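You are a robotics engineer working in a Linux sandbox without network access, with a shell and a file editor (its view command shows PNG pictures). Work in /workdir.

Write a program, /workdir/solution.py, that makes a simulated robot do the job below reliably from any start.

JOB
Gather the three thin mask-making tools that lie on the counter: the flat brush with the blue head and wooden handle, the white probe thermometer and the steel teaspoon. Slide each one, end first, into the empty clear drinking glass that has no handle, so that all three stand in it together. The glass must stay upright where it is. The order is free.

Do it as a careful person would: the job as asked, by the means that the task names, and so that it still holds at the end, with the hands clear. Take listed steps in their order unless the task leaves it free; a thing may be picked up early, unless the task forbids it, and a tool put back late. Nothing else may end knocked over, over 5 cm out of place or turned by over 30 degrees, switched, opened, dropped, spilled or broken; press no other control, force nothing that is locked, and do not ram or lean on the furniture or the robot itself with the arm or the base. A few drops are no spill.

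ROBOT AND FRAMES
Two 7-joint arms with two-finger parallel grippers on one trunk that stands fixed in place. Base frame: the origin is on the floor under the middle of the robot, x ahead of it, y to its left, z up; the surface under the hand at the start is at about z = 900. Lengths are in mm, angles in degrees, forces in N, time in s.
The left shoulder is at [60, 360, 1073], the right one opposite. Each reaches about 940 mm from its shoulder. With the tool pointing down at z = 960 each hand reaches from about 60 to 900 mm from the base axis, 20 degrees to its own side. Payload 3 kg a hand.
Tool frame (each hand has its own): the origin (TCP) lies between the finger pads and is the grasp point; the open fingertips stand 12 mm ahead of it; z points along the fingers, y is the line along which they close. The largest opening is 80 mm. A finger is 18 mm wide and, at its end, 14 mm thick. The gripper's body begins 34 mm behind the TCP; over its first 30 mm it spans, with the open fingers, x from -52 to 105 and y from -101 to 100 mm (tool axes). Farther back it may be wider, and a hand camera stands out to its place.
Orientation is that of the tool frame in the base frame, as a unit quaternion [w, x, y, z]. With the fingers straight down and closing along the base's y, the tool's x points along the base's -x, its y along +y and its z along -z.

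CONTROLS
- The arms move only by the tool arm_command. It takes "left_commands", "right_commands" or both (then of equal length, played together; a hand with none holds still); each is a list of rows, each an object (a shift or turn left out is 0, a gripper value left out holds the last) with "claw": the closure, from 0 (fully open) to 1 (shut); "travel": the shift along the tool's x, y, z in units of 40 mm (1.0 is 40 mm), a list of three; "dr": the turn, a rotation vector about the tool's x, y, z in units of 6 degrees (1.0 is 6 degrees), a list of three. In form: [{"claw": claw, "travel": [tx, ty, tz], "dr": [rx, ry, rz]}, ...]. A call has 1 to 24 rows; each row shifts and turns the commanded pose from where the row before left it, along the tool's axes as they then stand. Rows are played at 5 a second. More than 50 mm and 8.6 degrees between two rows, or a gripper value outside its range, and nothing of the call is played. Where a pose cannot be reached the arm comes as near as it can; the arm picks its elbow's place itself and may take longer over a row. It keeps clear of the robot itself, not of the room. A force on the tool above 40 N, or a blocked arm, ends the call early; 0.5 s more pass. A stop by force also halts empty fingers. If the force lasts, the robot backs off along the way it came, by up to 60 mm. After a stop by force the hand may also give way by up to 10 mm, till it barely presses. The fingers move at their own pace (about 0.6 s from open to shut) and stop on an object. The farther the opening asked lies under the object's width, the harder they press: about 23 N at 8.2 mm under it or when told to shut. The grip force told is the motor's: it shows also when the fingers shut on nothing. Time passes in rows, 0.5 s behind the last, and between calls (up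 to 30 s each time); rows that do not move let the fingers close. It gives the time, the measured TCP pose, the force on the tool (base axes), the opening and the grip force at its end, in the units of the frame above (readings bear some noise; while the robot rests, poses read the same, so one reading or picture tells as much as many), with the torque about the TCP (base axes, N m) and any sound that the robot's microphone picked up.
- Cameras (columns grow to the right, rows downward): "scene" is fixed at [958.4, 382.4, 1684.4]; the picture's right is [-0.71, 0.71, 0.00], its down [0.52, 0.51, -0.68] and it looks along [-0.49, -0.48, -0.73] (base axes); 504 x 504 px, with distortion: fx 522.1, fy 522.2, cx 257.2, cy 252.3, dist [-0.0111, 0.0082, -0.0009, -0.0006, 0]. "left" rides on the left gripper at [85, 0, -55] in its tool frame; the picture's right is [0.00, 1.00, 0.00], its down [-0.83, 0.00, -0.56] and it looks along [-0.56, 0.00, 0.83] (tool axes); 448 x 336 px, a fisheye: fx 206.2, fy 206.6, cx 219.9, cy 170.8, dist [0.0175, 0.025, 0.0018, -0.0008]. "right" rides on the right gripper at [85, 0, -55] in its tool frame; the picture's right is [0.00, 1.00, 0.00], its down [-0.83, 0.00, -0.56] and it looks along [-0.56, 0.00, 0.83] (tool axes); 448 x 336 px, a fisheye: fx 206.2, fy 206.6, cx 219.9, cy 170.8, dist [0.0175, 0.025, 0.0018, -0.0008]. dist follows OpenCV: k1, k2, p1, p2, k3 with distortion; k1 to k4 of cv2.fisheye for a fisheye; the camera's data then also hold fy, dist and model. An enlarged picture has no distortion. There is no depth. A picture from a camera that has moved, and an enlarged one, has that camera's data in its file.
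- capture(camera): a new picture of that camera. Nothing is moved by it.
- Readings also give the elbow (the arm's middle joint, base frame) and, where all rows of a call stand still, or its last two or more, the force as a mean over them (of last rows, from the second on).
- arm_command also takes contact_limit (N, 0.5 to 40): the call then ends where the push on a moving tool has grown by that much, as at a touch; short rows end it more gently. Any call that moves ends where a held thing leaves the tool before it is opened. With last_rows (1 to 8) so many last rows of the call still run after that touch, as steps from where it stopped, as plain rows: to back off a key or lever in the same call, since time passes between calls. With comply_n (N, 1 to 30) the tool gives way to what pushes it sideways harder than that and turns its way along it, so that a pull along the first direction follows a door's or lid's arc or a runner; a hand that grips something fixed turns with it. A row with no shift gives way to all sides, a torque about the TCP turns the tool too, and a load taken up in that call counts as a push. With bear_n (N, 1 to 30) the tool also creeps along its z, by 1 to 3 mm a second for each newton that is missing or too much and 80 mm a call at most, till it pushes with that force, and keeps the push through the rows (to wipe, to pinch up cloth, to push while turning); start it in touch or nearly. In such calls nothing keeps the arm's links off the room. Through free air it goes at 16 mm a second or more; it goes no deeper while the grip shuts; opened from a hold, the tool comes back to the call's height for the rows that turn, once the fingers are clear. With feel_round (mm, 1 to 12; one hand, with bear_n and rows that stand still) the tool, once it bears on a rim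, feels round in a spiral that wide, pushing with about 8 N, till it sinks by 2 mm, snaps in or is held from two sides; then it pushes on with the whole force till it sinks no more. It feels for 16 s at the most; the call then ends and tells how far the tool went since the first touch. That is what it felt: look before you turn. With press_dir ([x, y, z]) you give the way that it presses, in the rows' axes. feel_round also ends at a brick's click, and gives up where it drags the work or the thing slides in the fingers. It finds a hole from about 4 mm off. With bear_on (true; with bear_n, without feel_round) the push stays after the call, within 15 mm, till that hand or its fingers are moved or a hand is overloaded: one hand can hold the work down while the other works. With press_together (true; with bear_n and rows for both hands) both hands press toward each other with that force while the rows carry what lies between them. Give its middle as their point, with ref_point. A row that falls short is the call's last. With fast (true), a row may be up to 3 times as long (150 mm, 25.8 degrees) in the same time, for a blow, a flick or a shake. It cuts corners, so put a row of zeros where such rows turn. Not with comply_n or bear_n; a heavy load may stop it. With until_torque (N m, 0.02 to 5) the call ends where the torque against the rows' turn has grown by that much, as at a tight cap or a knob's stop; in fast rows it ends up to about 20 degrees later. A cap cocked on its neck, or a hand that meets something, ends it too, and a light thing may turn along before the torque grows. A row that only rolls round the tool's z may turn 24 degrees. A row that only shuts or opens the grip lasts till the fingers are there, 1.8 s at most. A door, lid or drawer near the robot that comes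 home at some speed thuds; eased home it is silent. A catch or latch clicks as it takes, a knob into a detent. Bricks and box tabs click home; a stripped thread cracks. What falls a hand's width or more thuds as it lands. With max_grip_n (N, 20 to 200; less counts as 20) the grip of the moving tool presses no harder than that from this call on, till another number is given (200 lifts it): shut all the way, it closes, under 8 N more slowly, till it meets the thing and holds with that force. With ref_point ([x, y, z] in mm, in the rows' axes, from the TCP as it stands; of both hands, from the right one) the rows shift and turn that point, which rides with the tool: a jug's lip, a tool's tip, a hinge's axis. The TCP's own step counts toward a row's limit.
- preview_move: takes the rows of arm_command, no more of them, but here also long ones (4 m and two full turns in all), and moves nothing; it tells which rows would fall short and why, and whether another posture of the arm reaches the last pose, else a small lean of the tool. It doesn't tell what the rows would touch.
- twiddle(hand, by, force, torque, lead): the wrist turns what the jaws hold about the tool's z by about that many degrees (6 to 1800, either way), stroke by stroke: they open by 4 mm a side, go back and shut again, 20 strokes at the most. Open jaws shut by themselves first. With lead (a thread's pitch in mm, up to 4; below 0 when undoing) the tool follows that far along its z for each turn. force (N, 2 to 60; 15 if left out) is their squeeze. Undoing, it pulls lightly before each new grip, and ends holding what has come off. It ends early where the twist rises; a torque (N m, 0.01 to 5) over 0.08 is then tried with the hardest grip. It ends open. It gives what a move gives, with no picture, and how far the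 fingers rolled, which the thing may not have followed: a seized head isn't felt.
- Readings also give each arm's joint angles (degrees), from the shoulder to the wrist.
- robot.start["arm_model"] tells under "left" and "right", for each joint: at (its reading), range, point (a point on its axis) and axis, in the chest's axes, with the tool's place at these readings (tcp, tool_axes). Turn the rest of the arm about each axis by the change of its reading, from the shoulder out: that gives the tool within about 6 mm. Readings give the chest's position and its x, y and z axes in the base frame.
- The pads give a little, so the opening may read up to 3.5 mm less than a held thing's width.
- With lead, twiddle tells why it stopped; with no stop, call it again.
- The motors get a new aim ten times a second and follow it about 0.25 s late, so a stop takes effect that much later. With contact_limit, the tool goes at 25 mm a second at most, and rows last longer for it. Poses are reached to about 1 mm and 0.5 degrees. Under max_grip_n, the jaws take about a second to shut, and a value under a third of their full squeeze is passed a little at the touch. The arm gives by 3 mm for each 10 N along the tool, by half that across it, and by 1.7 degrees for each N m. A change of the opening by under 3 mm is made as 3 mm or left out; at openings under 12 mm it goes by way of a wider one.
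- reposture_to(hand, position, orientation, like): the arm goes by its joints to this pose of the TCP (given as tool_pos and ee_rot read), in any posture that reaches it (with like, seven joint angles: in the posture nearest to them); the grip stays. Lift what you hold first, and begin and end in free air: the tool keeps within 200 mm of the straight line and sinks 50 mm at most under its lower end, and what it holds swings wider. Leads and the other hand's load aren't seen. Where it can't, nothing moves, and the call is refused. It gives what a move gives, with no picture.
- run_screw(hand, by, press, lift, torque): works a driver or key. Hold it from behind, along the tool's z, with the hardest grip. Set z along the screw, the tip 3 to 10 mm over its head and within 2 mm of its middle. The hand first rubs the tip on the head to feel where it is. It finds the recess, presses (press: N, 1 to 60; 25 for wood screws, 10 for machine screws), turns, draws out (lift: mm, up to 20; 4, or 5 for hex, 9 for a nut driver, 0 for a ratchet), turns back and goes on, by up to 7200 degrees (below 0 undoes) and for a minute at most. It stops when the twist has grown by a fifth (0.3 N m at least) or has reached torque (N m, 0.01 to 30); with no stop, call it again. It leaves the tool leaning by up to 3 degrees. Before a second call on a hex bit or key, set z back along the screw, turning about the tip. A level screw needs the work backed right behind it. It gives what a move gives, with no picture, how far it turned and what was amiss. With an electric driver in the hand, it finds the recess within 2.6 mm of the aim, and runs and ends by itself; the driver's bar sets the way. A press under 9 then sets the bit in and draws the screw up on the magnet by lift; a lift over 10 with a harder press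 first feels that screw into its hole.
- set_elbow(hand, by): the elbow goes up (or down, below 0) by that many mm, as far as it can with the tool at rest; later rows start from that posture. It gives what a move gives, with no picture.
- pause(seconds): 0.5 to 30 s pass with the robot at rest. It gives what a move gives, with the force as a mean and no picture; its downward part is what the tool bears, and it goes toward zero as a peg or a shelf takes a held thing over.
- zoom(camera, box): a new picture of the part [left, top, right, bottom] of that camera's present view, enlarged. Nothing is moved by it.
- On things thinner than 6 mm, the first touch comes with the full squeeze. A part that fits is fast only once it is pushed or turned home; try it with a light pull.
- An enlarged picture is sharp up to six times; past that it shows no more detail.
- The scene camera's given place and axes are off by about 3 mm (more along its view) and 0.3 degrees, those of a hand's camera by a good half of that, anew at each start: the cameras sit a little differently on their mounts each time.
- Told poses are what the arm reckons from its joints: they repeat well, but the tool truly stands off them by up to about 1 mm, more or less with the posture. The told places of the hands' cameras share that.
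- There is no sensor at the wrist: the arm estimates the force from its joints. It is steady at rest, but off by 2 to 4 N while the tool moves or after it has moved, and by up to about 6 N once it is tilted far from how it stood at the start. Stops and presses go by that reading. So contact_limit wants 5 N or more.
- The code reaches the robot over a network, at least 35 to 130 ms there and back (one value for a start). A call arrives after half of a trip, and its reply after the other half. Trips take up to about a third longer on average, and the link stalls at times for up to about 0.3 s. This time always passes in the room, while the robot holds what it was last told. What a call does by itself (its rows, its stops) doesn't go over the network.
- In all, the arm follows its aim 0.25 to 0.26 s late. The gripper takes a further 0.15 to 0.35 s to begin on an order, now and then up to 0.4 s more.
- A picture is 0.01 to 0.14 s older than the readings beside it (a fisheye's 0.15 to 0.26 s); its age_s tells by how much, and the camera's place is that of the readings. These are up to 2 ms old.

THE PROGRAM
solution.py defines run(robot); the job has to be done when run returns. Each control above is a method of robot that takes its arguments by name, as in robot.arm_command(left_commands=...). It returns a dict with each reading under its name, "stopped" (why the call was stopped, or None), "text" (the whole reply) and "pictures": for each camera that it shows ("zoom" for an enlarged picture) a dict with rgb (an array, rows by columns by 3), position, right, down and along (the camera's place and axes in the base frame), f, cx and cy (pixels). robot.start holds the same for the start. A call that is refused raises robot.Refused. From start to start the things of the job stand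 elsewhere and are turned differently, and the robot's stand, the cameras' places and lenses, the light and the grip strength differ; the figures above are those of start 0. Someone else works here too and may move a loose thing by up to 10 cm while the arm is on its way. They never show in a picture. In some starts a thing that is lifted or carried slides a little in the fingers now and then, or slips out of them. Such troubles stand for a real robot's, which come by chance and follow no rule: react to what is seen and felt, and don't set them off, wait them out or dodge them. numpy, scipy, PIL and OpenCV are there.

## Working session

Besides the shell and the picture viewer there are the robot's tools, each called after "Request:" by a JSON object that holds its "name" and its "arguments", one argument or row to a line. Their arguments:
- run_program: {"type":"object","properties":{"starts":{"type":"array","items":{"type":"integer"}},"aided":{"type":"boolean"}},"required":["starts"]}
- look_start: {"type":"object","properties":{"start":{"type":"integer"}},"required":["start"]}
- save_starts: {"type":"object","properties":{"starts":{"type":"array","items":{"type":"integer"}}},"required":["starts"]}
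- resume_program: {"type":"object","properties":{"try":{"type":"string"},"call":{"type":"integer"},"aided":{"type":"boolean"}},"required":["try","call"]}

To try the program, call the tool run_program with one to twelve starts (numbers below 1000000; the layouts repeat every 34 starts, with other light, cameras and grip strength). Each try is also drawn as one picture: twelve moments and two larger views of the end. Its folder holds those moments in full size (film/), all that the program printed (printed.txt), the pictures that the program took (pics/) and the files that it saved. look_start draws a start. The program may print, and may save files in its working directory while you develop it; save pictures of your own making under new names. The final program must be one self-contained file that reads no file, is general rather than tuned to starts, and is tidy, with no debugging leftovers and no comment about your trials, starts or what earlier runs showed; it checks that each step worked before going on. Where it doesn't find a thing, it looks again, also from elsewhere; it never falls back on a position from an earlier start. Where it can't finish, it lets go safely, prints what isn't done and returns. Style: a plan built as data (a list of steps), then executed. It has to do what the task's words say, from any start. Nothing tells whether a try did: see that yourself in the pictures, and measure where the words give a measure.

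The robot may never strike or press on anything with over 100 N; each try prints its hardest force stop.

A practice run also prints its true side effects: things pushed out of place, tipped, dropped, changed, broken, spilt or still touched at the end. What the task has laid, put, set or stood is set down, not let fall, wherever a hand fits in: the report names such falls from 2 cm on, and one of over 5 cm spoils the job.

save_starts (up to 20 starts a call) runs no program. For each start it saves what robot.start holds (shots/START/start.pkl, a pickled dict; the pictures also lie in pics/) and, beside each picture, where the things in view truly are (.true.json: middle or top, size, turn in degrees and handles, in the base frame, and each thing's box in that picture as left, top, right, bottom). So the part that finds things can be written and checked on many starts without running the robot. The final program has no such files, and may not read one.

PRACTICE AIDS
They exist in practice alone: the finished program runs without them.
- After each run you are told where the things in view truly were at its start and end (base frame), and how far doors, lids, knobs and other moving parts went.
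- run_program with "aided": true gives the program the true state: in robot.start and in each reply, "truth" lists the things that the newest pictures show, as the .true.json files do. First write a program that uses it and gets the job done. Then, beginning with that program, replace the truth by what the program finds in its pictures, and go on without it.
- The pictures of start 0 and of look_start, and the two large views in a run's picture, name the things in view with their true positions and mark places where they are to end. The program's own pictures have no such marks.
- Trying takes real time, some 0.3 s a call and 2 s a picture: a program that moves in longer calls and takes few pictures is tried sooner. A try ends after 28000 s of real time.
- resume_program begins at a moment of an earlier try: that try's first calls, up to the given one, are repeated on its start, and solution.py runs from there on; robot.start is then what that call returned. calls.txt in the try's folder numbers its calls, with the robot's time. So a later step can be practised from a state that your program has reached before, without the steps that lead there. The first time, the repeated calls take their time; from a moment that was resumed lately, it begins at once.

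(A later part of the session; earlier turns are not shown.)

```bash
cd /workdir; cat src/f_body.py src/g_job.py
```

```text
# ---------------------------------------------------------------- the robot's controls

class Body:
    """The robot's controls, in poses."""

    def __init__(self, robot):
        self.robot = robot
        self.reading = dict(robot.start)

    def call(self, control, **arguments):
        try:
            reply = getattr(self.robot, control)(**arguments)
        except self.robot.Refused as refusal:
            raise Trouble(f"{control} was refused: {refusal}") from refusal
        self.reading.update(reply)
        return reply

    def hand(self, side):
        w, x, y, z = self.reading[f"{side}_ee_rot"]
        return pose(Rotation.from_quat([x, y, z, w]).as_matrix(), self.reading[f"{side}_tool_pos"])

    def joints(self, side):
        return np.array(self.reading[f"{side}_joint angles"], float)

    def opening(self, side):
        return self.reading[f"{side}_gripper_width"]

    def move(self, side, way, step=35.0, angle=7.0, **options):
        """Take the hand through these poses at an even pace; tells why it stopped early, if it did."""
        way = refined(np.concatenate([self.hand(side)[None], np.reshape(way, (-1, 4, 4))]), step / 8, angle / 8)
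        steps = np.linalg.inv(way[:-1]) @ way[1:]
        progress = np.cumsum(np.maximum(length(steps[:, :3, 3]) / step, length(turn_of(steps[:, :3, :3])) / angle))
        count = int(np.ceil(progress[-1] + 0.01))
        marks = np.searchsorted(progress, np.arange(1, count) / count * progress[-1]) + 1
        way = way[[0, *marks, -1]]
        for first in range(0, count, 24):
            part = np.concatenate([self.hand(side)[None], way[first + 1:first + 25]])
            rows = [{"travel": (row[:3, 3] / 40).tolist(), "dr": (turn_of(row[:3, :3]) / 6).tolist()}
                    for row in np.linalg.inv(part[:-1]) @ part[1:]]
            stopped = self.call("arm_command", **{f"{side}_commands": rows}, **options)["stopped"]
            if stopped:
                return stopped
            off = np.linalg.inv(self.hand(side)) @ part[-1]
            if length(off[:3, 3]) > 8 or length(turn_of(off[:3, :3])) > 4:
                return "the arm fell short"
        return None

    def open_to(self, side, width):
        self.call("arm_command", **{f"{side}_commands": [{"claw": float(np.clip(1 - width / 80, 0, 1))}]})

    def reposture(self, side, goal, joints):
        """Go to a pose in the posture nearest to these joint angles, if the arm finds a way."""
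        x, y, z, w = Rotation.from_matrix(goal[:3, :3]).as_quat().tolist()
        with suppress(Trouble):
            self.call("reposture_to", hand=side, position=goal[:3, 3].tolist(), orientation=[w, x, y, z], like=joints.tolist())

# ---------------------------------------------------------------- the steps

ROUNDS, SEARCHES = 16, 3
LOOKOUTS = [((450, 260, 1350), (860, 260, TOP)), ((520, 560, 1350), (860, 400, TOP)), ((530, 220, 1310), (900, 200, TOP))]


class Job:
    """The steps of the job. Each checks its outcome, and raises Trouble where that is amiss."""

    def __init__(self, robot):
        self.body = Body(robot)
        self.world = World()
        self.planner = Planner(robot.start, self.world)
        self.eyes = Eyes(Cameras(self.body, self.planner.arms), self.world)
        self.grip = None                # how the tool in the hand is held
        self.tried = None               # the kind of grip that was tried last
        self.slide = None               # its way into the glass
        self.balks = 0                  # how often it has failed to go in with this grip
        self.setbacks = Counter()       # tool's name: how often it has given trouble

    # -- moving

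    def must(self, stopped):
        if stopped:
            raise Trouble(stopped)

    def note_arms(self):
        for side in SIDES:
            self.planner.joints[side] = self.body.joints(side)
            self.world.idle_arm[other(side)] = self.planner.arms[side].cover(self.body.joints(side))

    def holds(self, side):
        return self.grip is not None and self.grip.side == side

    def way_to(self, side, goal, tool=None):
        self.note_arms()
        return self.planner.transit(side, self.body.joints(side), self.body.hand(side), goal, self.body.opening(side),
                                    self.world.obstacles(side, tool), self.grip.load if self.holds(side) else None)

    def follow(self, side, way):
        self.must(self.body.move(side, way, *((25, 6) if self.holds(side) else (35, 7))))

    def travel(self, side, goal, tool=None):
        if not within(self.body.hand(side), goal, 3, 1.5):
            way = self.way_to(side, goal, tool)
            if way is None:
                raise Trouble(f"no free way for the {side} hand")
            self.follow(side, way)

    def stand_by(self, side, goal):
        """Bring an empty hand to a pose high over the counter, with the arm in an easy posture."""
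        arm, hand = self.planner.arms[side], self.body.hand(side)
        if not within(hand, goal, 3, 1.5):
            way = self.way_to(side, goal)
            self.follow(side, shifted(hand, (goal[2, 3] - hand[2, 3]) * UP) if way is None else way)
        easy = arm.reach(goal[None, None])[0][0, -1]
        if np.abs(self.body.joints(side) - easy).max() > 45:
            self.body.reposture(side, goal, easy)
        if self.body.opening(side) < 70:
            self.body.open_to(side, 80)

    def post(self, side):
        """Where a hand waits and watches the glass."""
        x, y, _ = self.world.glass
        return aimed(np.array([np.clip(x - 200, 430, 600), y + 420 * SIDES[side], 1330]), self.world.glass + 140 * UP)

    def wait_at_post(self, side):
        if not within(self.body.hand(side), self.post(side), 25, 5) or self.body.opening(side) < 70:
            self.stand_by(side, self.post(side))

    def lowest_first(self):
        return sorted(SIDES, key=lambda side: self.body.hand(side)[2, 3])

    # -- looking

    def survey(self):
        """Find the glass, the tools and all that stands round them, from other places too if need be."""
        self.world.lying.clear()
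        for lookout, target in LOOKOUTS:
            for side in self.lowest_first():
                mirror = np.array([1, SIDES[side], 1])
                self.stand_by(side, aimed(lookout * mirror, target * mirror))
            if self.eyes.survey():
                self.inspect_glass()
                if len(self.world.lying) + len(self.world.standing) == len(TOOLS):
                    return
        if self.world.glass is None or not self.world.lying:
            raise Trouble("the glass or a tool is not to be seen")

    def inspect_glass(self):
        for side in self.lowest_first():
            self.wait_at_post(side)
        self.eyes.inspect_glass()
        self.note_arms()

    def check_hold(self):
        """Make sure that the tool is still in the fingers. Tells whether it can be seen how it sits there."""
        if self.body.opening(self.grip.side) < 1.5:
            raise Trouble(f"the {self.grip.tool.name} has slipped out")
        return self.eyes.look_at_held(self.grip, self.body.hand(self.grip.side))

    # -- handling

    def straddle(self, grip):
        """Bring the open fingers down round the tool; tells whether it then lies between them."""
        side, tool = grip.side, grip.tool
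        planned = self.world.lying[tool.name]
        self.wait_at_post(other(side))
        self.body.open_to(side, grip.opening)
        self.travel(side, backed(planned @ grip.hand, HOVER), tool)
        lies = self.eyes.look_again(tool, side)
        if not within(lies, planned, 9, 6):
            return False
        hand = lies @ grip.hand
        self.must(self.body.move(side, [backed(hand, 40), backed(hand, 20)], step=20))
        self.body.move(side, [hand, shifted(hand, -7 * UP)], step=3, contact_limit=6)
        counter = self.body.hand(side)[2, 3] - hand[2, 3] + TIP_CLEARANCE
        if counter < 4:
            self.must(self.body.move(side, shifted(hand, max(counter, -3) * UP)))
            if self.eyes.straddled(grip):
                return True
        self.must(self.body.move(side, backed(hand, HOVER), step=15))
        self.eyes.look_again(tool, side)
        return False

    def pinch(self, tool, choose):
        """Take a tool off the counter with the grip that choose gives for where it lies."""
        for _ in range(4):
            self.note_arms()
            grip = choose(tool, self.world.lying[tool.name])
            if grip is None:
                raise Trouble(f"no grip suits the {tool.name} where it lies")
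            self.tried = grip.kind
            if self.straddle(grip):
                break
        else:
            raise Trouble(f"the fingers do not get round the {tool.name}")
        self.body.open_to(grip.side, 0)
        if not 0.5 * grip.width < self.body.opening(grip.side) < grip.width + 4:
            raise Trouble(f"the fingers did not shut on the {tool.name}")
        self.grip, self.balks = grip, 0
        del self.world.lying[tool.name]
        self.must(self.body.move(grip.side, shifted(self.body.hand(grip.side), LIFT * UP), step=12))
        self.check_hold()

    def release(self):
        """Open the fingers and draw them back."""
        side, hand = self.grip.side, self.body.hand(self.grip.side)
        self.body.open_to(side, self.grip.opening)
        self.grip = None
        self.must(self.body.move(side, backed(hand, 45), step=8))
        self.must(self.body.move(side, backed(hand, HOVER), step=15))

    def take(self, tool):
        self.pinch(tool, self.planner.best_grip)

    def take_to_move(self, tool):
        self.pinch(tool, self.planner.shifting_grip)

    def lay_down(self, tool):
        """Lay the held tool on a free part of the counter, where it is good to take."""
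        side = self.grip.side
        for lies in self.planner.best_rests(self.grip):
            way = self.way_to(side, shifted(lies @ self.grip.hand, HOVER * UP), tool)
            if way is not None:
                break
        else:
            raise Trouble(f"there is no free place for the {tool.name}")
        self.follow(side, way)
        self.check_hold()
        hand = lies @ self.grip.hand
        self.must(self.body.move(side, [shifted(hand, HOVER * UP), shifted(hand, 25 * UP)], step=12, angle=4))
        self.body.move(side, shifted(hand, -10 * UP), step=3, contact_limit=6)
        self.world.lying[tool.name] = lies
        self.release()
        self.eyes.look_again(tool, side)

    def bring(self, tool):
        """Carry the tool over the glass's mouth, and look at both there."""
        grip, side = self.grip, self.grip.side
        self.balks += 1
        for _ in range(5):
            ways, costs = self.planner.slides(tool, grip.end)
            near = within(shifted(ways[:, 0] @ grip.hand, STANDOFF * UP), self.body.hand(side), 30, 12)
            for _, self.slide in self.planner.insertions(grip, (ways, costs + 6 * ~near))[:8]:
                over = shifted(self.slide[0] @ grip.hand, STANDOFF * UP)
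                if within(over, self.body.hand(side), 30, 12):
                    return
                way = self.way_to(side, over, tool)
                if way is not None:
                    break
            else:
                raise Trouble(f"no way takes the {tool.name} into the glass as it is held")
            self.follow(side, way)
            if not self.eyes.glass_unmoved():
                self.eyes.inspect_glass()
            if not self.check_hold():
                raise Trouble(f"the {tool.name} cannot be made out in the fingers")
        raise Trouble(f"the {tool.name} does not stay put in the fingers")

    def slide_in(self, tool):
        """Slide the tool down till its end is felt on the glass's floor; draw it out again if it is held up."""
        side, way = self.grip.side, self.slide @ self.grip.hand
        over = shifted(way[0], STANDOFF * UP)
        self.must(self.body.move(side, [over, way[0]], step=12, angle=4))
        self.body.move(side, [*way[1:], shifted(way[-1], -6 * UP)], step=5, angle=2, contact_limit=6)
        self.body.call("pause", seconds=0.5)
        height = self.body.hand(side)[2, 3]
        if self.body.opening(side) < 1.5:
            raise Trouble(f"the {tool.name} has slipped out")
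        if height > way[-1, 2, 3] + 12:
            self.planner.barred.append((tool, self.slide[-1]))
            self.must(self.body.move(side, [*way[way[:, 2, 3] > height][::-1], over], step=8, angle=3))
            raise Trouble(f"the {tool.name} was held up on its way into the glass")

    def let_go(self, tool):
        self.world.standing[tool.name] = self.body.hand(self.grip.side) @ np.linalg.inv(self.grip.hand)
        self.release()

    def confirm(self, tool):
        expected = set(self.world.standing)
        self.inspect_glass()
        missing = expected - set(self.world.standing)
        if missing:
            raise Trouble(f"the {' and the '.join(missing)} cannot be seen to stand in the glass")

    def note_setback(self, tool):
        self.setbacks[tool.name if tool else "search"] += 1
        self.planner.failures[self.tried] += 1
        self.tried = self.grip and self.grip.kind

    def recover(self):
        """Feel whether a tool is still held, and draw empty hands back from what they were at."""
        self.body.call("pause", seconds=1)
        if self.grip and self.body.opening(self.grip.side) < 1.5:
            self.grip = None
        for side in SIDES:
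            hand = self.body.hand(side)
            if not self.holds(side) and hand[2, 3] < TOP + 260:
                self.body.open_to(side, max(self.body.opening(side), 45))
                self.body.move(side, backed(hand, HOVER), step=12)

    def take_stock(self):
        self.recover()
        if self.grip:
            self.check_hold()
        else:
            self.survey()

    def give_up(self):
        """Put down what is still held and take the hands away."""
        self.recover()
        if self.grip:
            self.lay_down(self.grip.tool)
        if self.world.glass is not None:
            self.inspect_glass()


def make_plan(job):
    """The steps that are left, as pairs of a step and the tool that it is for."""
    insert = [Job.bring, Job.slide_in, Job.let_go, Job.confirm]
    plan = []
    if job.grip:
        afresh = [Job.lay_down, Job.take] if job.balks >= 2 else []
        plan += [(step, job.grip.tool) for step in afresh + insert]
    waiting = [tool for tool in TOOLS.values() if tool.name in job.world.lying]
    for tool in sorted(waiting, key=lambda tool: job.setbacks[tool.name] // 3):
        awkward = not plan and job.planner.best_grip(tool, job.world.lying[tool.name]) is None
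        move_first = [Job.take_to_move, Job.lay_down] if awkward else []
        plan += [(step, tool) for step in move_first + [Job.take] + insert]
    return plan


def run(robot):
    job = Job(robot)
    for _ in range(ROUNDS):
        tool = None
        try:
            job.take_stock()
            for step, tool in make_plan(job):
                step(job, tool)
        except Trouble as trouble:
            print(f"Trouble: {trouble}")
            job.note_setback(tool)
        else:
            if len(job.world.standing) == len(TOOLS):
                print("Done: all three tools stand in the glass.")
                return
        if job.setbacks["search"] == SEARCHES:
            break
    try:
        job.give_up()
    except Trouble as trouble:
        print(f"Trouble: {trouble}")
    print("Not seen to stand in the glass:", ", ".join(name for name in TOOLS if name not in job.world.standing))
```

```bash
cd /workdir; cat src/d1_camera.py src/d2_view.py src/d3_figure.py
```

```text
# ---------------------------------------------------------------- cameras

CAMERAS = ("scene", *SIDES)


def project(picture, points):
    """Pixels (column, row) of points in a picture; points behind the camera land far outside."""
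    axes = np.array([picture["right"], picture["down"], picture["along"]], np.float32)
    x, y, z = np.moveaxis((points - picture["position"]).astype(np.float32) @ axes.T, -1, 0)
    if picture.get("model") == "fisheye":
        off_axis = np.hypot(x, y) + 1e-6
        angle = np.arctan2(off_axis, z)
        scale = angle * np.polyval([*picture["dist"][::-1], 1], np.minimum(angle, 1.6) ** 2) / off_axis
    else:
        scale = 1 / np.maximum(z, 1e-3)
        if "dist" in picture:
            scale = scale * np.polyval([*picture["dist"][1::-1], 1], np.minimum((x * x + y * y) * scale ** 2, 1))
    return np.stack([picture["cx"] + picture["f"] * x * scale,
                     picture["cy"] + picture.get("fy", picture["f"]) * y * scale], -1).astype(np.float32)


def aimed(position, target):
    """The hand's pose that puts its camera at a position, looking at a target."""
    along = unit(np.asarray(target) - position)
    rotation = about("z", heading(along)) @ about("y", -np.degrees(np.arccos(-along[2]))) @ DOWN
    return pose(rotation, position) @ np.linalg.inv(CAMERA)


class Cameras:
    """Takes enlarged pictures of places on the counter."""

    def __init__(self, body, arms):
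        self.body, self.arms = body, arms
        self.lenses = body.robot.start["pictures"]

    def robot_shape(self):
        return {side: (self.body.hand(side), self.body.opening(side), arm.links(self.body.joints(side)))
                for side, arm in self.arms.items()}

    def shoot(self, camera, centre, radius):
        """A view of a ball round this centre, as far as the camera has it in sight; None where it has not."""
        lens = dict(self.lenses[camera])
        if camera in SIDES:
            mount = self.body.hand(camera) @ CAMERA
            lens.update(position=mount[:3, 3], right=mount[:3, 1], down=-mount[:3, 0], along=mount[:3, 2])
        size = np.array(lens["rgb"].shape[1::-1])
        half = min(lens["f"] * np.arctan(radius / length(centre - lens["position"])), 0.45 * size.min())
        middle = project(lens, centre)
        if (middle < -0.6 * half).any() or (middle > size + 0.6 * half).any():
            return None
        middle = np.clip(middle, half + 1, size - half - 1)
        box = [int(value) for value in (*(middle - half), *(middle + half))]
        return View(camera, self.body.call("zoom", camera=camera, box=box)["pictures"]["zoom"], self.robot_shape(), centre)

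    def views(self, cameras, centres, radius):
        shots = (self.shoot(camera, np.asarray(centre, float), radius) for camera in cameras for centre in centres)
        return [view for view in shots if view is not None]


# ---------------------------------------------------------------- what a picture shows

EDGE_BINS = 8
# Ranges of log(red / green), log(blue / green) and log brightness against the counter's,
# and the width of the surroundings from which a spot of the colour stands out.
COLOURS = {"wood": ((0.13, 0.40), (-0.60, -0.23), (-1.5, 0.2), 150),
           "blue": ((-0.42, -0.07), (0.17, 0.70), (-1.8, 0.0), 120),
           "red": ((0.33, 2.00), (-0.25, 0.10), (-1.8, 0.2), 40),
           "yellow": ((-0.06, 0.09), (-0.60, -0.25), (-0.7, 0.3), 300),
           "display": ((-0.20, -0.04), (-0.20, -0.02), (-1.6, 0.2), 60),
           "cream": ((-0.06, 0.08), (-0.14, -0.03), (-0.8, 0.4), 70),
           "steel": ((-0.06, 0.07), (-0.22, 0.04), (-1.6, -0.3), 70),
           "grey": ((-0.08, 0.10), (-0.28, 0.08), (-4.0, 2.0), 0),
           "glint": (None, None, None, 70),
           "lone glint": (None, None, None, 70),
           "black": ((-0.10, 0.10), (-0.12, 0.12), (-4.0, -0.85), 300),
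           "pale": ((-0.05, 0.06), (-0.10, 0.06), (-0.55, 1.0), 60),
           "counter": ((-0.06, 0.07), (-0.11, 0.07), (-0.85, 1.0), 0)}


def blurred(image, sigma):
    return cv2.GaussianBlur(image, (0, 0), sigma)


def percent(shares):
    return np.rint(100 * shares).astype(np.int8)


def robot_depth(picture, shape, stride):
    """How far off the robot is along the ray of every few pixels; infinite where it is not in the way."""
    rows, columns = (np.arange(stride / 2, size + stride / 2, stride) for size in picture["rgb"].shape[:2])
    x, y = np.meshgrid((columns - picture["cx"]) / picture["f"], (rows - picture["cy"]) / picture["f"])
    rays = unit(np.stack([x, y, np.ones_like(x)], -1) @ np.array([picture["right"], picture["down"], picture["along"]]))
    depth = np.full(x.shape, np.inf)
    for hand, opening, links in shape.values():
        eye, local = (picture["position"] - hand[:3, 3]) @ hand[:3, :3], rays @ hand[:3, :3] + 1e-9
        fingers = [(np.array(box) + [0, opening / 2, 0]) * [1, sign, 1] for box in FINGER_BOXES for sign in (1, -1)]
        for box in fingers + HAND_BOXES:
            first, second = ((np.array(corner) - eye) / local for corner in box)
            enters, leaves = np.minimum(first, second).max(-1), np.maximum(first, second).min(-1)
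            depth = np.where((0 < enters) & (enters < leaves), np.minimum(depth, enters), depth)
        for *centre, radius in links:
            offset = np.array(centre) - picture["position"]
            along = rays @ offset
            depth = np.where((along > 0) & (offset @ offset - along ** 2 < radius ** 2), np.minimum(depth, along), depth)
    return depth


class View:
    """An enlarged picture, worked up into edges and colours that a figure can be held against."""
    STRIDE = 4

    def __init__(self, camera, picture, robot_shape, target):
        self.camera = camera
        self.eye = np.array(picture["position"], float)         # the camera's place as told
        self.picture = dict(picture, position=self.eye)
        self.scale = picture["f"] / length(target - self.eye)   # pixels to the mm
        self.hidden_beyond = robot_depth(self.picture, robot_shape, self.STRIDE)
        logs = np.log(blurred(picture["rgb"].astype(np.float32), 0.8) + 10)
        self.tones = np.dstack([logs[..., [0, 2]] - logs[..., [1]], logs.mean(-1)])
        bright = self.tones[..., 2] >= np.percentile(self.tones[..., 2], 60)
        grey = bright & (np.abs(self.tones[..., :2]).max(-1) < 0.2)
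        self.tones -= np.median(self.tones[grey if grey.any() else bright], axis=0)
        self.edge_gaps = self.find_edges(blurred(logs, 0.6))
        self.maps = {}

    @staticmethod
    def find_edges(logs):
        """For faint, plain and strong edges, and for each direction: how many quarter pixels off the nearest one is."""
        dx, dy = (cv2.Sobel(logs, cv2.CV_32F, *order) / 8 for order in ((1, 0), (0, 1)))
        channel = np.hypot(dx, dy).argmax(-1)[..., None]
        dx, dy = (np.take_along_axis(part, channel, -1)[..., 0] for part in (dx, dy))
        direction = np.arctan2(dx, -dy) / np.pi * EDGE_BINS
        faint = float(np.clip(4 * np.percentile(np.hypot(dx, dy), 35), 0.008, 0.02))
        gaps = []
        for level in (faint, 0.035, 0.07):
            edges = cv2.Canny((4000 * dx).astype(np.int16), (4000 * dy).astype(np.int16), 2800 * level, 5600 * level, L2gradient=True) > 0
            offs = (np.abs((direction - i + EDGE_BINS / 2) % EDGE_BINS - EDGE_BINS / 2) for i in range(EDGE_BINS))
            elsewhere = (np.uint8(~edges | (off >= 1)) for off in offs)
            gaps.append([np.uint8(4 * cv2.distanceTransform(part, cv2.DIST_L2, 3).clip(0, 63) + 0.5) for part in elsewhere])
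        return gaps

    def edges(self, tolerance):
        """For each direction: by how many percent each pixel is nearer to an edge than those round it."""
        if tolerance not in self.maps:
            reach = max(2.0, tolerance * self.scale)
            nearness = np.clip(1 - np.arange(256, dtype=np.float32) / (4 * reach), 0, 1) / len(self.edge_gaps)
            layers = (sum(cv2.LUT(gaps, nearness) for gaps in levels) for levels in zip(*self.edge_gaps))
            size = (int(8 * reach) | 1,) * 2
            self.maps[tolerance] = np.array([percent(layer - 0.8 * cv2.blur(layer, size)) for layer in layers])
        return self.maps[tolerance]

    def square(self, width):
        return np.ones((int(width * self.scale) | 1,) * 2, np.uint8)

    def amount(self, colour):
        """How much of this colour there is at each pixel; glint is the play of light and dark on bright metal."""
        if colour == "glint":
            light, sigma = self.tones[..., 2], max(1.2, 1.2 * self.scale)
            return np.clip(blurred(np.abs(light - blurred(light, sigma)), sigma) / 0.09, 0, 1) * self.amount("grey")
        if colour == "lone glint":
            bare = cv2.morphologyEx(self.amount("counter"), cv2.MORPH_CLOSE, self.square(34))
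            return self.amount("glint") * cv2.erode(bare, self.square(9))
        low, high = np.array(COLOURS[colour][:3], np.float32).T
        inside = np.minimum(self.tones - low, high - self.tones) / np.float32([0.05, 0.07, 0.2])
        return np.clip(inside + 0.5, 0, 1).prod(-1)

    def spots(self, colour, tolerance):
        """How many percent more of this colour there is at each pixel than round it."""
        if (colour, tolerance) not in self.maps:
            amount = self.amount(colour)
            round_it = cv2.blur(amount, self.square(COLOURS[colour][3]).shape)
            self.maps[colour, tolerance] = percent(blurred(amount, max(0.5, tolerance * self.scale / 3)) - round_it)
        return self.maps[colour, tolerance]

    def blank_out(self, cover):
        """Leave the part of the picture that these balls take up out of all further matches."""
        for pixel, radius in zip(project(self.picture, cover[:, :3]), (cover[:, 3] + 3) * self.scale):
            cv2.circle(self.hidden_beyond, np.int32(pixel / self.STRIDE).tolist(), round(radius / self.STRIDE), 0, -1)

    def locate(self, points):
        """The rows and columns of points, and whether the picture shows them."""
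        return self.index(project(self.picture, points), length(points - self.picture["position"]))

    def index(self, pixels, distance):
        height, width = self.tones.shape[:2]
        inside = np.clip(pixels, 0, np.float32([width - 1, height - 1]))
        columns, rows = np.moveaxis(np.rint(inside).astype(np.int32), -1, 0)
        shown = (inside == pixels).all(-1) & (distance < self.hidden_beyond[rows // self.STRIDE, columns // self.STRIDE] + 3)
        return rows, columns, shown

    def match(self, figure, poses, tolerance):
        """How well the figure at these poses agrees with the picture, and how much of it is shown."""
        eye = self.picture["position"]
        nodes = place(poses, figure.nodes(np.einsum("ni,nij->nj", eye - poses[:, :3, 3], poses[:, :3, :3])))
        pixels, distance = project(self.picture, nodes), length(nodes - eye)
        first, second = figure.links
        span = pixels[:, second] - pixels[:, first]
        rows, columns, shown = self.index(pixels[:, first] + span / 2, distance[:, first])
        direction = np.rint(np.arctan2(span[..., 1], span[..., 0]) / np.pi * EDGE_BINS).astype(np.int32) % EDGE_BINS
        weights = figure.weights * np.minimum(length(span) * distance[:, first] / self.picture["f"], figure.lengths)
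        whole = 0.8 * weights.clip(0).sum(1, keepdims=True) + 0.2 * figure.weights.clip(0) @ figure.lengths
        weights = shown * weights / whole
        weights *= 1 - sum(max(share, 0) for _, _, share in figure.patches)
        agreement, coverage = (weights * self.edges(tolerance)[direction, rows, columns]).sum(1), weights.clip(0).sum(1)
        for colour, points, share in figure.patches:
            rows, columns, shown = self.locate(place(poses, points))
            agreement += share * (shown * self.spots(colour, tolerance)[rows, columns]).mean(1)
            coverage += max(share, 0) * shown.mean(1)
        return agreement / 100, coverage

# ---------------------------------------------------------------- what the things look like

def ring(radius, height, count=36):
    points = circle(radius, count, height)
    return np.concatenate([points, points[:1]])


def patch(xs, ys, z):
    return np.array(list(product(xs, ys, [z])), float)


class Figure:
    """A body along an axis, with lines drawn on it and patches of colour.

    The body's sections have middles and two half axes each; roundness 1 makes them ellipses, 0 rectangles.
    Lines come with their weights (below 0 where no edge should run), and patches as a colour, points and their share in the whole match.
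    """

    def __init__(self, axis, middles, half_axes, roundness, weights, lines=(), patches=()):
        self.axis, self.middles, self.half_axes, self.roundness = np.array(axis, float), middles, half_axes, roundness
        self.drawn = np.concatenate([line for line, _ in lines] + [np.zeros((0, 3))])
        self.patches = patches
        runs = [np.broadcast_to(weights, len(middles))] * 2 + [np.full(len(line), weight) for line, weight in lines]
        ends = np.cumsum([len(run) for run in runs]) - 1
        first = np.setdiff1d(np.arange(ends[-1]), ends)
        self.links, self.weights = (first, first + 1), np.concatenate(runs)[first]
        face_on = self.nodes(1e4 * unit(np.cross(self.axis, half_axes[0, len(middles) // 2]))[None])[0]
        self.lengths = length(face_on[first + 1] - face_on[first])

    def nodes(self, eyes):
        """The outline as seen from these places, then the drawn lines."""
        across = np.cross(self.axis, eyes)
        reach = np.einsum("ni,aki->nak", unit(across), self.half_axes)
        size = (np.abs(reach) ** (1 + self.roundness)).sum(1, keepdims=True) ** (1 / (1 + self.roundness)) + 1e-6
        offsets = np.einsum("nak,aki->nki", np.sign(reach) * (np.abs(reach) / size) ** self.roundness, self.half_axes)
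        drawn = np.broadcast_to(self.drawn, (len(eyes),) + self.drawn.shape)
        return np.concatenate([self.middles + offsets, self.middles - offsets, drawn], 1)


def tool_figure(tool, stress, lines, patches):
    """The outline of a tool counts by stress, a table of x and weight."""
    x, width, bottom, top = tool.sections.T
    profile = np.stack([x, width, (top - bottom) / 2, (top + bottom) / 2], -1)
    caps = profile[[0, -1]] * [1, 0, 0, 1]
    x, width, thickness, height = resampled([caps[0], *profile, caps[1]], 5.5).T
    half_axes = np.array([np.outer(width, [0, 1, 0]), np.outer(thickness, UP)])
    return Figure((1, 0, 0), np.stack([x, 0 * x, height], -1), half_axes, 0.55, np.interp(x, *zip(*stress)),
                  [(resampled(line, 5.5), weight) for line, weight in lines], patches)


def vessel_figure(foot, mouth, weight, lines, patches=()):
    """An upright round vessel; foot and mouth are a radius and a height each."""
    radii, heights = np.linspace(foot, mouth, 10).T
    half_axes = np.array([np.outer(radii, axis) for axis in np.eye(3)[:2]])
    return Figure(UP, np.outer(heights, UP), half_axes, 1, weight, lines, patches)


BOWL = ring(1, 0, 24) * [-22, 14, 0] + [48, 0, 11]
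FIGURES = {
    SPOON.name: tool_figure(SPOON, [(-65, 1.5), (-30, 1), (22, 1), (28, 0.4)], [(BOWL, 1.3), ([(-105, 0, 2), (-77, 0, 2)], -3)], [
        ("glint", np.concatenate([(BOWL[::2] - BOWL.mean(0)) * size + BOWL.mean(0) - 2 * UP for size in (0.4, 0.8)]), 0.2),
        ("glint", BOWL[3:-3] + 6 * unit(BOWL[3:-3] - BOWL.mean(0)) - 2 * UP, -0.12),
        ("steel", np.concatenate([patch((36, 60), (-5, 5), 7), patch((44, 52), (-9, -3, 3, 9), 7)]), 0.08),
        ("steel", np.concatenate([SPOON.spine(np.linspace(-64, -10, 6)) + [0, y, 0] for y in (-2.5, 2.5)]), 0.12)]),
    BRUSH.name: tool_figure(BRUSH, [(0, 1)], [([(46, -13, 7), (46, 13, 7)], 1.5)], [
        ("blue", patch((51, 65, 80, 97), (-12, 0, 12), 6), 0.25),
        ("wood", np.concatenate([patch(np.linspace(-85, 40, 10), (-4, 4), 5), patch([-100], [0], 5)]), 0.25)]),
    THERMOMETER.name: tool_figure(THERMOMETER, [(0, 1)], [([(-23, -6, 9), (-23, 6, 9)], 1.5), ([(105, 0, 7), (133, 0, 7)], -2)], [
        ("red", patch((-20, -17, -14), (-1.5, 1.5), 8), 0.18),
        ("cream", patch((-91, -83, -75, -38, -30), (-6, 0, 6), 8), 0.17),
        ("display", patch((-68, -57, -46), (-3, 3), 15), 0.04)])}
GLASS_FIGURE = vessel_figure((34.5, 4), (38.8, 90), 0.35, [(ring(RIM_RADIUS, RIM_HEIGHT), 1)])
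JUG_FIGURE = vessel_figure((53, 45), (63, 218), 0.6, [(ring(63, 220), 1)],
                           [("yellow", circle(30, 8, 70), 0.3), ("black", circle(35, 8, 18), 0.1)])
HANDLE_FIGURE = vessel_figure((53, 45), (63, 218), 0, [(JUG_HANDLE + [0, y, 0], 1) for y in (-5, 5)])
LID_FIGURE = vessel_figure((17, 25), (17, 44), 0.3, [(ring(68, 15), 1)],
                           [("black", np.concatenate([circle(52, 12, 17), circle(25, 6, 22)]), 0.5)])


def agreement(views, figure, poses, tolerance):
    """How well the figure at each pose agrees with all views, and how much of it they show, in whole views."""
    total = np.zeros((2, len(poses)))
    for view, first in product(views, range(0, len(poses), 1000)):
        total[:, first:first + 1000] += view.match(figure, poses[first:first + 1000], tolerance)
    return total


def support(views, figure, poses, tolerance):
    """Evidence for each pose: what is shown and agrees counts for it, what is shown and does not, against."""
    agreed, shown = agreement(views, figure, poses, tolerance)
    return agreed - 0.15 * shown


def quality(views, figure, at, tolerance=4):
    """From 0 to 1: how well the views bear out one pose."""
    agreed, shown = agreement(views, figure, at[None], tolerance)[:, 0]
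    return agreed / max(shown, 0.6)


def climb(score, start, spread, tolerances):
    """The parameters near start that score best, found with ever smaller tolerances."""
    draws = np.random.default_rng(0)
    best, scatter = np.array(start, float), np.diag(np.square(spread, dtype=float))
    for tolerance in tolerances:
        tries = np.vstack([best, draws.multivariate_normal(best, scatter, 40 * len(best))])
        elite = tries[np.argsort(-score(tries, tolerance))[:4 * len(best)]]
        best, scatter = elite[:len(best)].mean(0), 0.3 * scatter + 0.9 * np.cov(elite.T)
    return best


def peaks(values, places, count, apart):
    """The places with the highest values, no two nearer than apart."""
    values, found = values.astype(float), []
    while len(found) < count and values.max() > -np.inf:
        found.append(places[values.argmax()])
        values[length(places - found[-1]) < apart] = -np.inf
    return found


def fit(views, figure, posed, candidates, spread, doubt=lambda parameters: 0, keep=3):
    """The figure's best pose. Posed makes poses of parameters, and doubt tells how unlikely those are."""
    def score(parameters, tolerance):
        return support(views, figure, posed(parameters), tolerance) - doubt(parameters)

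    starts = peaks(score(candidates, 9), candidates / spread, keep, 3)
    ends = np.array([climb(score, start * spread, spread, (9, 6, 6, 4, 4, 3, 3)) for start in starts])
    return posed(ends)[score(ends, 4).argmax()]
```

```bash
cd /workdir; cat src/d4_find.py src/d5_eyes.py; cat dev/mk.sh dev/spy.py dev/t20.py
```

```text
# ---------------------------------------------------------------- finding things

# The most telling part of each tool: its colour, its x, its size, and how many likely spots are tried.
MARKS = {SPOON.name: ("lone glint", 48, 32, 16), BRUSH.name: ("blue", 75, 9, 8), THERMOMETER.name: ("red", -17, 9, 8)}


def on_counter(parameters):
    """Poses on the counter for rows of x, y and, if given, a turn."""
    x, y, *yaw = parameters.T
    return pose(about("z", yaw[0] if yaw else 0), np.stack([x, y, np.full_like(x, TOP)], -1))


def spots_round(centre, reach, step):
    return combinations(*(np.arange(middle - half, middle + half + 1, step) for middle, half in zip(centre, reach)))


def find_round(views, figure, centre, reach):
    """The pose of a round thing that stands within reach of the centre."""
    return fit(views, figure, on_counter, spots_round(centre, reach, 9), (4, 4), keep=3 if max(reach) > 20 else 1)


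def find_kitchenware(views, centre, reach):
    """Balls that cover the blender's jug and its lid, where they are seen."""
    lid, jug = (find_round(views, figure, centre, reach) for figure in (LID_FIGURE, JUG_FIGURE))
    turns = jug @ pose(about("z", np.arange(0, 360, 3.0)))
    jug = turns[support(views, HANDLE_FIGURE, turns, 6).argmax()]
    return np.concatenate([NOTHING] + [balls(place(at, cover[:, :3]), cover[:, 3]) for at, figure, cover
                                       in ((lid, LID_FIGURE, LID_BALLS), (jug, JUG_FIGURE, JUG_BALLS))
                                       if quality(views, figure, at) > 0.2])


def mark_of(tool, lies):
    return place(lies, np.array([[MARKS[tool.name][1], 0, 0]]))[0, :2]


def find_lying(views, tool, attitude, spots, expected=None):
    """The pose of a lying tool: its most telling part is sought among the spots, then the way that it points."""
    colour, x, size, count = MARKS[tool.name]
    strength, sightings = np.zeros((2, len(spots)))
    for view in views:
        rows, columns, shown = view.locate(np.insert(spots, 2, TOP + 8, 1))
        strength += shown * view.spots(colour, size)[rows, columns]
        sightings += shown
    marks = peaks(strength / (1 + sightings), spots, count, 14)
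    candidates = [(*spot, yaw) for spot in marks for yaw in range(0, 360, 4)]
    if expected is not None:
        candidates.append((*mark_of(tool, expected), heading(expected[:3, 0])))
    return fit(views, FIGURES[tool.name], lambda rows: on_counter(rows) @ shifted(attitude.lie, (-x, 0, 0)),
               np.array(candidates), (4, 4, 3), keep=6)


def find_between_fingers(views, grip, lies):
    """The pose of a tool that the open fingers stand round, if it has hardly moved."""
    pivot = pose(position=(grip.x, 0, 0))
    level = lies @ np.linalg.inv(grip.attitude.lie)

    def posed(rows):
        return level @ pivot @ shifted(on_counter(rows), -TOP * UP) @ np.linalg.inv(pivot) @ grip.attitude.lie

    candidates = combinations(range(-24, 25, 6), range(-16, 17, 4), range(-15, 16, 3))
    return fit(views, FIGURES[grip.tool.name], posed, candidates, (3, 2, 2),
               lambda rows: 0.03 * np.log1p(((rows / (5, 3, 3)) ** 2).sum(1)))


def find_standing(views, tool, glass, end, last=None):
    """The pose of a tool that stands in the glass on this end, by where its axis meets the floor and the mouth."""
    def posed(rows):
        foot = np.insert(rows[:, :2], 2, GLASS_FLOOR + 1 + rows[:, 5], 1)
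        axis = unit(np.insert(rows[:, 2:4], 2, GLASS_HEIGHT, 1) - foot)
        lean = turn(unit(np.cross(UP, axis)) * np.degrees(np.arccos(axis[:, 2:])))
        rotation = lean @ about("z", rows[:, 4]) @ about("y", 90 * end)
        return pose(rotation, glass + foot - rotation @ np.array([end * tool.half, 0, 6]))

    def doubt(rows):
        outside = np.maximum(length(rows[:, :2]) - 30, 0) + np.maximum(length(rows[:, 2:4]) - 35, 0)
        swung = 0 if last is None else length(posed(rows)[:, :3, 0] - last[:3, 0])
        return 0.01 * outside ** 2 + 0.001 * rows[:, 5] ** 2 + 0.05 * np.log1p((swung / 0.35) ** 2)

    feet = np.concatenate([circle(0, 1), circle(14, 6), circle(27, 13)])[:, :2]
    mouths = np.concatenate([circle(10, 6), circle(22, 16), circle(31, 30)])[:, :2]
    candidates = np.array([(*foot, *mouth, spin, 0) for foot, mouth, spin in product(feet, mouths, (0, 120, 240))])
    return fit(views, FIGURES[tool.name], posed, candidates, (5, 5, 3, 3, 35, 2), doubt, keep=5)


def find_held(views, grip, hand):
    """The pose of a tool in the fingers: it may have slid or swung between the pads, but little else."""
    loose = 7 if grip.tool is SPOON else 2
    usual = np.array([10, 1.5, 5, loose, 12, loose])

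    def posed(rows):
        return hand @ pose(turn(rows[:, 3:]), rows[:, :3]) @ np.linalg.inv(grip.hand)

    candidates = combinations(range(-28, 29, 7), [0], (-7, 0, 7), [0], range(-45, 46, 3), [0])
    return fit(views, FIGURES[grip.tool.name], posed, candidates, (3, 1, 2, loose / 2, 2, loose / 2),
               lambda rows: 0.03 * np.log1p(((rows / usual) ** 2).sum(1)) + 0.01 * (rows[:, 1] / usual[1]) ** 2)


def seen_as(views, colour, points):
    """Of each point: in how many views it has this colour, thin lines aside, and in how many it is shown."""
    counts = np.zeros((2,) + points.shape[:-1])
    for view in views:
        rows, columns, shown = view.locate(points)
        has = cv2.morphologyEx((view.amount(colour) > 0.5).astype(np.uint8), cv2.MORPH_OPEN, np.ones((3, 3)))
        counts += shown & (cv2.morphologyEx(has, cv2.MORPH_CLOSE, view.square(7))[rows, columns] > 0), shown
    return counts


def apart(rows, others, distance):
    """Those rows that lie farther than this from all the others, seen from above."""
    return rows[cKDTree(others[:, :2]).query(rows[:, :2])[0] > distance]


def find_edge(views):
    """The x of the counter's front edge."""
    xs = np.arange(400, 700, 3.0)
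    pale, shown = seen_as(views, "pale", combinations(xs, range(-450, 451, 25), [TOP]).reshape(len(xs), -1, 3)).sum(-1)
    return xs[np.cumsum(shown - 2 * pale).argmax()] + 7


def find_clutter(views, edge):
    """Balls that cover whatever stands on the counter: it fills the room that no view shows the bare counter through."""
    step = 20.0
    axes = np.arange(edge + 25, edge + 520, step), np.arange(-700, 701, step), TOP + np.arange(step / 3, 220, step)
    points = combinations(*axes).reshape(*map(len, axes), 3)
    bare, shown = seen_as(views, "counter", points)
    filled = np.logical_and.accumulate(bare == 0, -1) & (shown[..., :1] > 0)
    surface = filled & ~ndimage.binary_erosion(filled, border_value=1)
    return balls(points[surface], 0.7 * step)


# ---------------------------------------------------------------- keeping track of the counter

# The quality that a sighting needs: of a thing that is expected there, of one that is sought, and of one in the glass.
LIKELY, SURE, CERTAIN = 0.18, 0.3, 0.34
PLAINEST_FIRST = (BRUSH, THERMOMETER, SPOON)


class Eyes:
    """Keeps the world up to date from pictures."""

    def __init__(self, cameras, world):
        self.cameras, self.world = cameras, world
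        self.errors = {}            # camera: where it stood, and by how much it misplaced the glass from there
        self.ends = {}              # tool's name: the end that led when it was last carried

    def corrected(self, views):
        for view in views:
            stood, error = self.errors.get(view.camera, (view.eye, 0))
            view.picture["position"] = view.eye - error * (length(view.eye - stood) < 30)
        return views

    def look(self, cameras, centre, radius):
        return self.corrected(self.cameras.views(cameras, [centre], radius))

    def place_glass(self, views, centre, reach):
        """Place the glass by all cameras, trusting the hands' most, and note how far each is off. Tells if it is seen."""
        guess, sightings = find_round(views, GLASS_FIGURE, centre, reach), {}
        for camera in CAMERAS:
            own = [view for view in views if view.camera == camera]
            seen = find_round(own, GLASS_FIGURE, guess[:2, 3], (18, 18))
            if quality(own, GLASS_FIGURE, seen) > SURE:
                sightings[camera] = own[0].eye, seen[:3, 3] + own[0].eye - own[0].picture["position"]
        if len(sightings) < 2:
            return False
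        weights = [1 if camera in SIDES else 0.1 for camera in sightings]
        self.world.glass = np.average([seen for _, seen in sightings.values()], 0, weights)
        self.errors.update({camera: (eye, seen - self.world.glass) for camera, (eye, seen) in sightings.items()})
        self.corrected(views)
        return True

    def survey(self):
        """Look over the counter in front of the robot. Tells whether the glass is seen."""
        world = self.world
        views = self.cameras.views(["scene"], [(740, y, TOP + 30) for y in (-360, 0, 360)], 290)
        for side, sign in SIDES.items():
            views += self.cameras.views([side], [(730, sign * y, TOP + 30) for y in (-70, 200, 470)], 270)
        world.edge = find_edge(views)
        middle, reach = (world.edge + 250, 0), (260, 620)
        guess = find_round(self.corrected(views), GLASS_FIGURE, middle, reach)
        if not self.place_glass(self.look(CAMERAS, guess[:3, 3] + 50 * UP, 120), guess[:2, 3], (18, 18)):
            return False
        world.clutter = find_kitchenware(self.corrected(views), middle, reach)
        bulk = find_clutter(views, world.edge)
        spots = apart(spots_round(middle, reach, 4), apart(bulk[bulk[:, 2] > TOP + 40], world.obstacles(), 22), 20)
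        for tool in PLAINEST_FIRST:
            if tool.name not in world.lying and tool.name not in world.standing:
                self.seek(tool, views, spots)
        world.clutter = np.concatenate([world.clutter, apart(bulk, world.obstacles(), 22)])
        return True

    def seek(self, tool, views, spots):
        """Look for a tool on the counter, and check in closer views what seems to be it. Tells whether it is found."""
        def best_of(views, spots, expected=None):
            found = np.array([find_lying(views, tool, attitude, spots, expected) for attitude in tool.attitudes])
            return found[support(views, FIGURES[tool.name], found, 4).argmax()]

        taken = self.world.obstacles(tool=tool)
        taken = taken[taken[:, 2] - taken[:, 3] < TOP + 20]
        spots = spots[spots[:, 0] > self.world.edge - 5]
        spots = spots[ball_gap(balls(np.insert(spots, 2, TOP + 8, 1)[:, None], 0.0), taken) > 2]
        for _ in range(3):
            guess = best_of(views, spots)
            close = self.look(CAMERAS, guess[:3, 3], tool.half + 35)
            lies = best_of(close, spots_round(mark_of(tool, guess), (20, 20), 4), guess)
            if quality(close, FIGURES[tool.name], lies) > SURE:
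                self.world.lying[tool.name] = lies
                return True
            spots = spots[length(spots - mark_of(tool, guess)) > 30]
        return False

    def seek_near(self, tool, centre):
        return self.seek(tool, self.look(CAMERAS, centre, 240), spots_round(centre[:2], (220, 220), 4))

    def look_again(self, tool, side):
        """Where a tool lies, by the camera of the hand above it; all cameras search if it has been moved."""
        last = self.world.lying[tool.name]
        views = self.cameras.views([side], [last[:3, 3]], 190)
        lies = find_lying(views, tool, tool.attitude(last), spots_round(last[:2, 3], (190, 190), 4), last)
        if within(lies, last, 15, 8) and quality(views, FIGURES[tool.name], lies) > SURE:
            self.world.lying[tool.name] = lies
        elif not self.seek_near(tool, last[:3, 3]):
            raise Trouble(f"the {tool.name} is no longer to be seen where it lay")
        return self.world.lying[tool.name]

    def straddled(self, grip):
        """Whether the tool still lies between the open fingers."""
        last = self.world.lying[grip.tool.name]
        views = self.cameras.views([grip.side], [last[:3, 3]], 190)
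        lies = find_between_fingers(views, grip, last)
        along, across, _ = np.abs((lies @ grip.hand - last @ grip.hand)[:3, 3] @ last[:3, :3])
        return along < 12 and across < 6 and quality(views, FIGURES[grip.tool.name], lies) > LIKELY

    def look_at_held(self, grip, hand):
        """See how the tool sits in the fingers. Tells whether it is seen there."""
        middle = (hand @ np.linalg.inv(grip.hand))[:3, 3]
        views = self.look(["scene", other(grip.side)], middle, 140) + self.cameras.views([grip.side], [middle], 300)
        at = find_held(views, grip, hand)
        self.ends[grip.tool.name] = grip.end
        if quality(views, FIGURES[grip.tool.name], at) < LIKELY:
            return False
        grip.hand = np.linalg.inv(at) @ hand
        return True

    def glass_unmoved(self):
        views = self.look(CAMERAS, self.world.glass + 50 * UP, 120)
        seen = find_round(views, GLASS_FIGURE, self.world.glass[:2], (45, 45))
        return length(seen[:3, 3] - self.world.glass) < 7 and quality(views, GLASS_FIGURE, seen) > LIKELY

    def inspect_glass(self):
        """See where the glass is and what stands in it."""
        world = self.world
        for _ in range(3):
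            last = world.glass
            views = self.look(CAMERAS, last + 90 * UP, 150)
            if not self.place_glass(views, last[:2], (110, 110)):
                raise Trouble("the glass is no longer to be seen where it stood")
            if length(world.glass - last) < 25:
                break
        for tool in PLAINEST_FIRST:
            if tool.name in self.ends and tool.name not in world.lying:
                self.see_standing(views, tool)

    def see_standing(self, views, tool):
        """See how a tool stands in the glass. A faint sighting counts only if it was put there and does not lie nearby."""
        last = self.world.standing.pop(tool.name, None)
        at = find_standing(views, tool, self.world.glass, self.ends[tool.name], last)
        seen = quality(views, FIGURES[tool.name], at)
        if seen > CERTAIN or (last is not None and not self.seek_near(tool, self.world.glass) and seen > LIKELY):
            self.world.standing[tool.name] = at
            for view in views:
                view.blank_out(tool.at(at))
cd /workdir
if [ "$1" = final ]; then cat src/*.py > solution.py; else cat src/*.py dev/truthlib.py dev/spy.py > solution.py; fi
python3 -c "import ast;ast.parse(open('/workdir/solution.py').read())"


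# ======== development harness: logs what the eyes saw, against the truth where there is one
import traceback
np.set_printoptions(precision=0,suppress=True,linewidth=200)
class Spy: T={}; n=0; views=[]; Q=[]; body=None; depth=0; save=True; ghosts=True
def say(*a): print(f"{Spy.body.reading['time_s']:5.0f}",*a)
_call=Body.call
def call(self,control,**k):
    Spy.body=self; r=_call(self,control,**k)
    for t in r.get('truth') or []: Spy.T[t['name']]=t
    if r.get('stopped') and 'contact_limit' not in k: say('  STOP',r['stopped'])
    return r
Body.call=call
_shoot=Cameras.shoot
def shoot(self,cam,centre,r):
    v=_shoot(self,cam,centre,r)
    if v is not None: Spy.views.append((v,self.robot_shape(),centre))
    return v
Cameras.shoot=shoot
_quality=quality
def quality(views,figure,at,tolerance=4):
    q=_quality(views,figure,at,tolerance); nm=[k[:5] for k,f in FIGURES.items() if f is figure]
    Spy.Q.append((nm[0] if nm else 'G' if figure is GLASS_FIGURE else 'K',q,at)); return q
def cen(P,t): return place(P,np.array([[0,0,t['size'][2]/2]]))[0]
def err(nm,at):
    if nm=='G' and 'tumbler' in Spy.T: return f"({length(at[:2,3]-Spy.T['tumbler']['centre'][:2]):.0f})"
    for n,t in Spy.T.items():
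        if n[:5]==nm: return f"({length(cen(at,t)-t['centre']):.0f})"
    return ''
def spied(name):
    f=getattr(Eyes,name)
    def g(self,*a):
        if Spy.depth==0: Spy.views=[]; Spy.Q=[]
        before=pickle.dumps(vars(self.world)); Spy.depth+=1; out='X'; t0=time.process_time()
        grip=next((x for x in a if isinstance(x,Grip)),None); tool=grip.tool if grip else next((x for x in a if isinstance(x,Tool)),None)
        g0=grip and (grip.side,grip.x,grip.end,grip.hand.copy())
        try: out=f(self,*a); return out
        finally:
            Spy.depth-=1; extra=''
            if name=='look_at_held':
                at=a[1]@np.linalg.inv(grip.hand); old=a[1]@np.linalg.inv(g0[3]); tip=lambda P:place(P,tool.tip(grip.end)[None])[0]
                extra=f"{describe(grip)[:30]} w{Spy.body.opening(grip.side):.0f} tipmoved {length(tip(at)-tip(old)):.0f}"
                if tool.name in Spy.T: extra+=f" tiperr {(tip(at)-tip(true_pose(Spy.T[tool.name],at)))@a[1][:3,:3]}"
            if name in ('inspect_glass','survey') and self.world.glass is not None: extra='glass'+err('G',pose(position=self.world.glass))+f" lying {len(self.world.lying)} standing {len(self.world.standing)}"
            if name=='survey': extra+=f' edge {self.world.edge:.0f} clutter {len(self.world.clutter)}'
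            say(f"{Spy.n:02d} {name}",'' if isinstance(out,np.ndarray) or out is None else out,' '.join(f'{n}{q:.2f}{err(n,at)}' for n,q,at in Spy.Q),extra,f'cpu{time.process_time()-t0:.0f}')
            if Spy.save:
                pickle.dump(dict(kind=name,views=[(v.camera,dict(v.picture,rgb=cv2.imencode('.png',v.picture['rgb'])[1]),sh,c) for v,sh,c in Spy.views],truth=dict(Spy.T),world=pickle.loads(before),after=dict(vars(self.world)),Q=Spy.Q,tool=tool and tool.name,grip=g0,hands={s:Spy.body.hand(s) for s in SIDES},joints={s:Spy.body.joints(s) for s in SIDES}),open(f'log{Spy.n:02d}_{name}.pkl','wb'))
            Spy.n+=1
    setattr(Eyes,name,g)
for _n in ('survey','look_again','straddled','look_at_held','glass_unmoved','inspect_glass'): spied(_n)
_ji=Job.__init__
def ji(self,r): _ji(self,r); Spy.job=self
Job.__init__=ji
_run=run
def run(robot):
    try:
        _run(robot)
        if Spy.ghosts:
            j=Spy.job; w=j.world; keep=dict(w.standing); w.standing={k:v for k,v in keep.items() if k!=SPOON.name}; j.eyes.seek_near=None; del j.eyes.seek_near
            Spy.Q=[]; j.eyes.seek_near(SPOON,w.glass); say('GHOSTNEAR',' '.join(f'{n}{q:.2f}{at[:2,3]}' for n,q,at in Spy.Q))
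            w.lying.clear(); j.eyes.survey()
    except Exception: print(traceback.format_exc())
    print('\n'*3000)
# random drops near the glass: is there a grip?
from vis import *
import resource
np.set_printoptions(precision=0,suppress=True,linewidth=200)
rng=np.random.default_rng(int(sys.argv[1])); R=Counter()
fs=sorted(glob.glob('/workdir/runs/01[5-9]_start*/log*_inspect_glass.pkl'))
fs=[f for f in fs if int(f.split('/log')[1][:2])<20]
for i in range(int(sys.argv[2])):
    f=fs[rng.integers(len(fs))]; d=pickle.load(open(f,'rb')); s=int(f.split('start')[1].split('/')[0])%34; w=World(**d['after'])
    if not w.lying: continue
    tool=[t for t in TOOLS.values() if t.name in w.lying][0]; P=Planner(pickle.load(open(f'/workdir/shots/{s}/start.pkl','rb')),w)
    for side in SIDES: w.idle_arm[other(side)]=P.arms[side].cover(d['joints'][side]); P.joints[side]=d['joints'][side]
    low=w.obstacles(tool=tool); low=low[low[:,2]-low[:,3]<TOP+20]
    while True:
        a,r=rng.uniform(0,6.283),rng.uniform(45,170); att=tool.attitudes[rng.integers(len(tool.attitudes))]
        lies=pose(about('z',rng.uniform(0,360)),w.glass+[r*np.cos(a),r*np.sin(a),0])@att.lie
        if ball_gap(tool.at(lies)[None],low)[0]>0 and lies[0,3]>w.edge+20 and length(tool.at(lies)[:,:2]-w.glass[:2]).min()>38: break
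    w.lying[tool.name]=lies; t0=time.process_time(); g=P.best_grip(tool,lies); how='direct'
    if g is None: g=P.shifting_grip(tool,lies); how='shift' if g else 'NONE'
    R[how]+=1
    if how!='direct': print(f[14:-18],tool.name[:5],'flip' if lies[2,2]<0 else '',len(w.standing),how,lies[:2,3]-w.glass[:2],round(heading(lies[:3,0])),g and describe(g),round(time.process_time()-t0),flush=True)
    if how=='NONE': pickle.dump((s,vars(w),P.joints,tool.name),open(f'/workdir/dev/none_{sys.argv[1]}_{i}.pkl','wb'))
print(R,resource.getrusage(0).ru_maxrss//1024,'MB',time.process_time())
```

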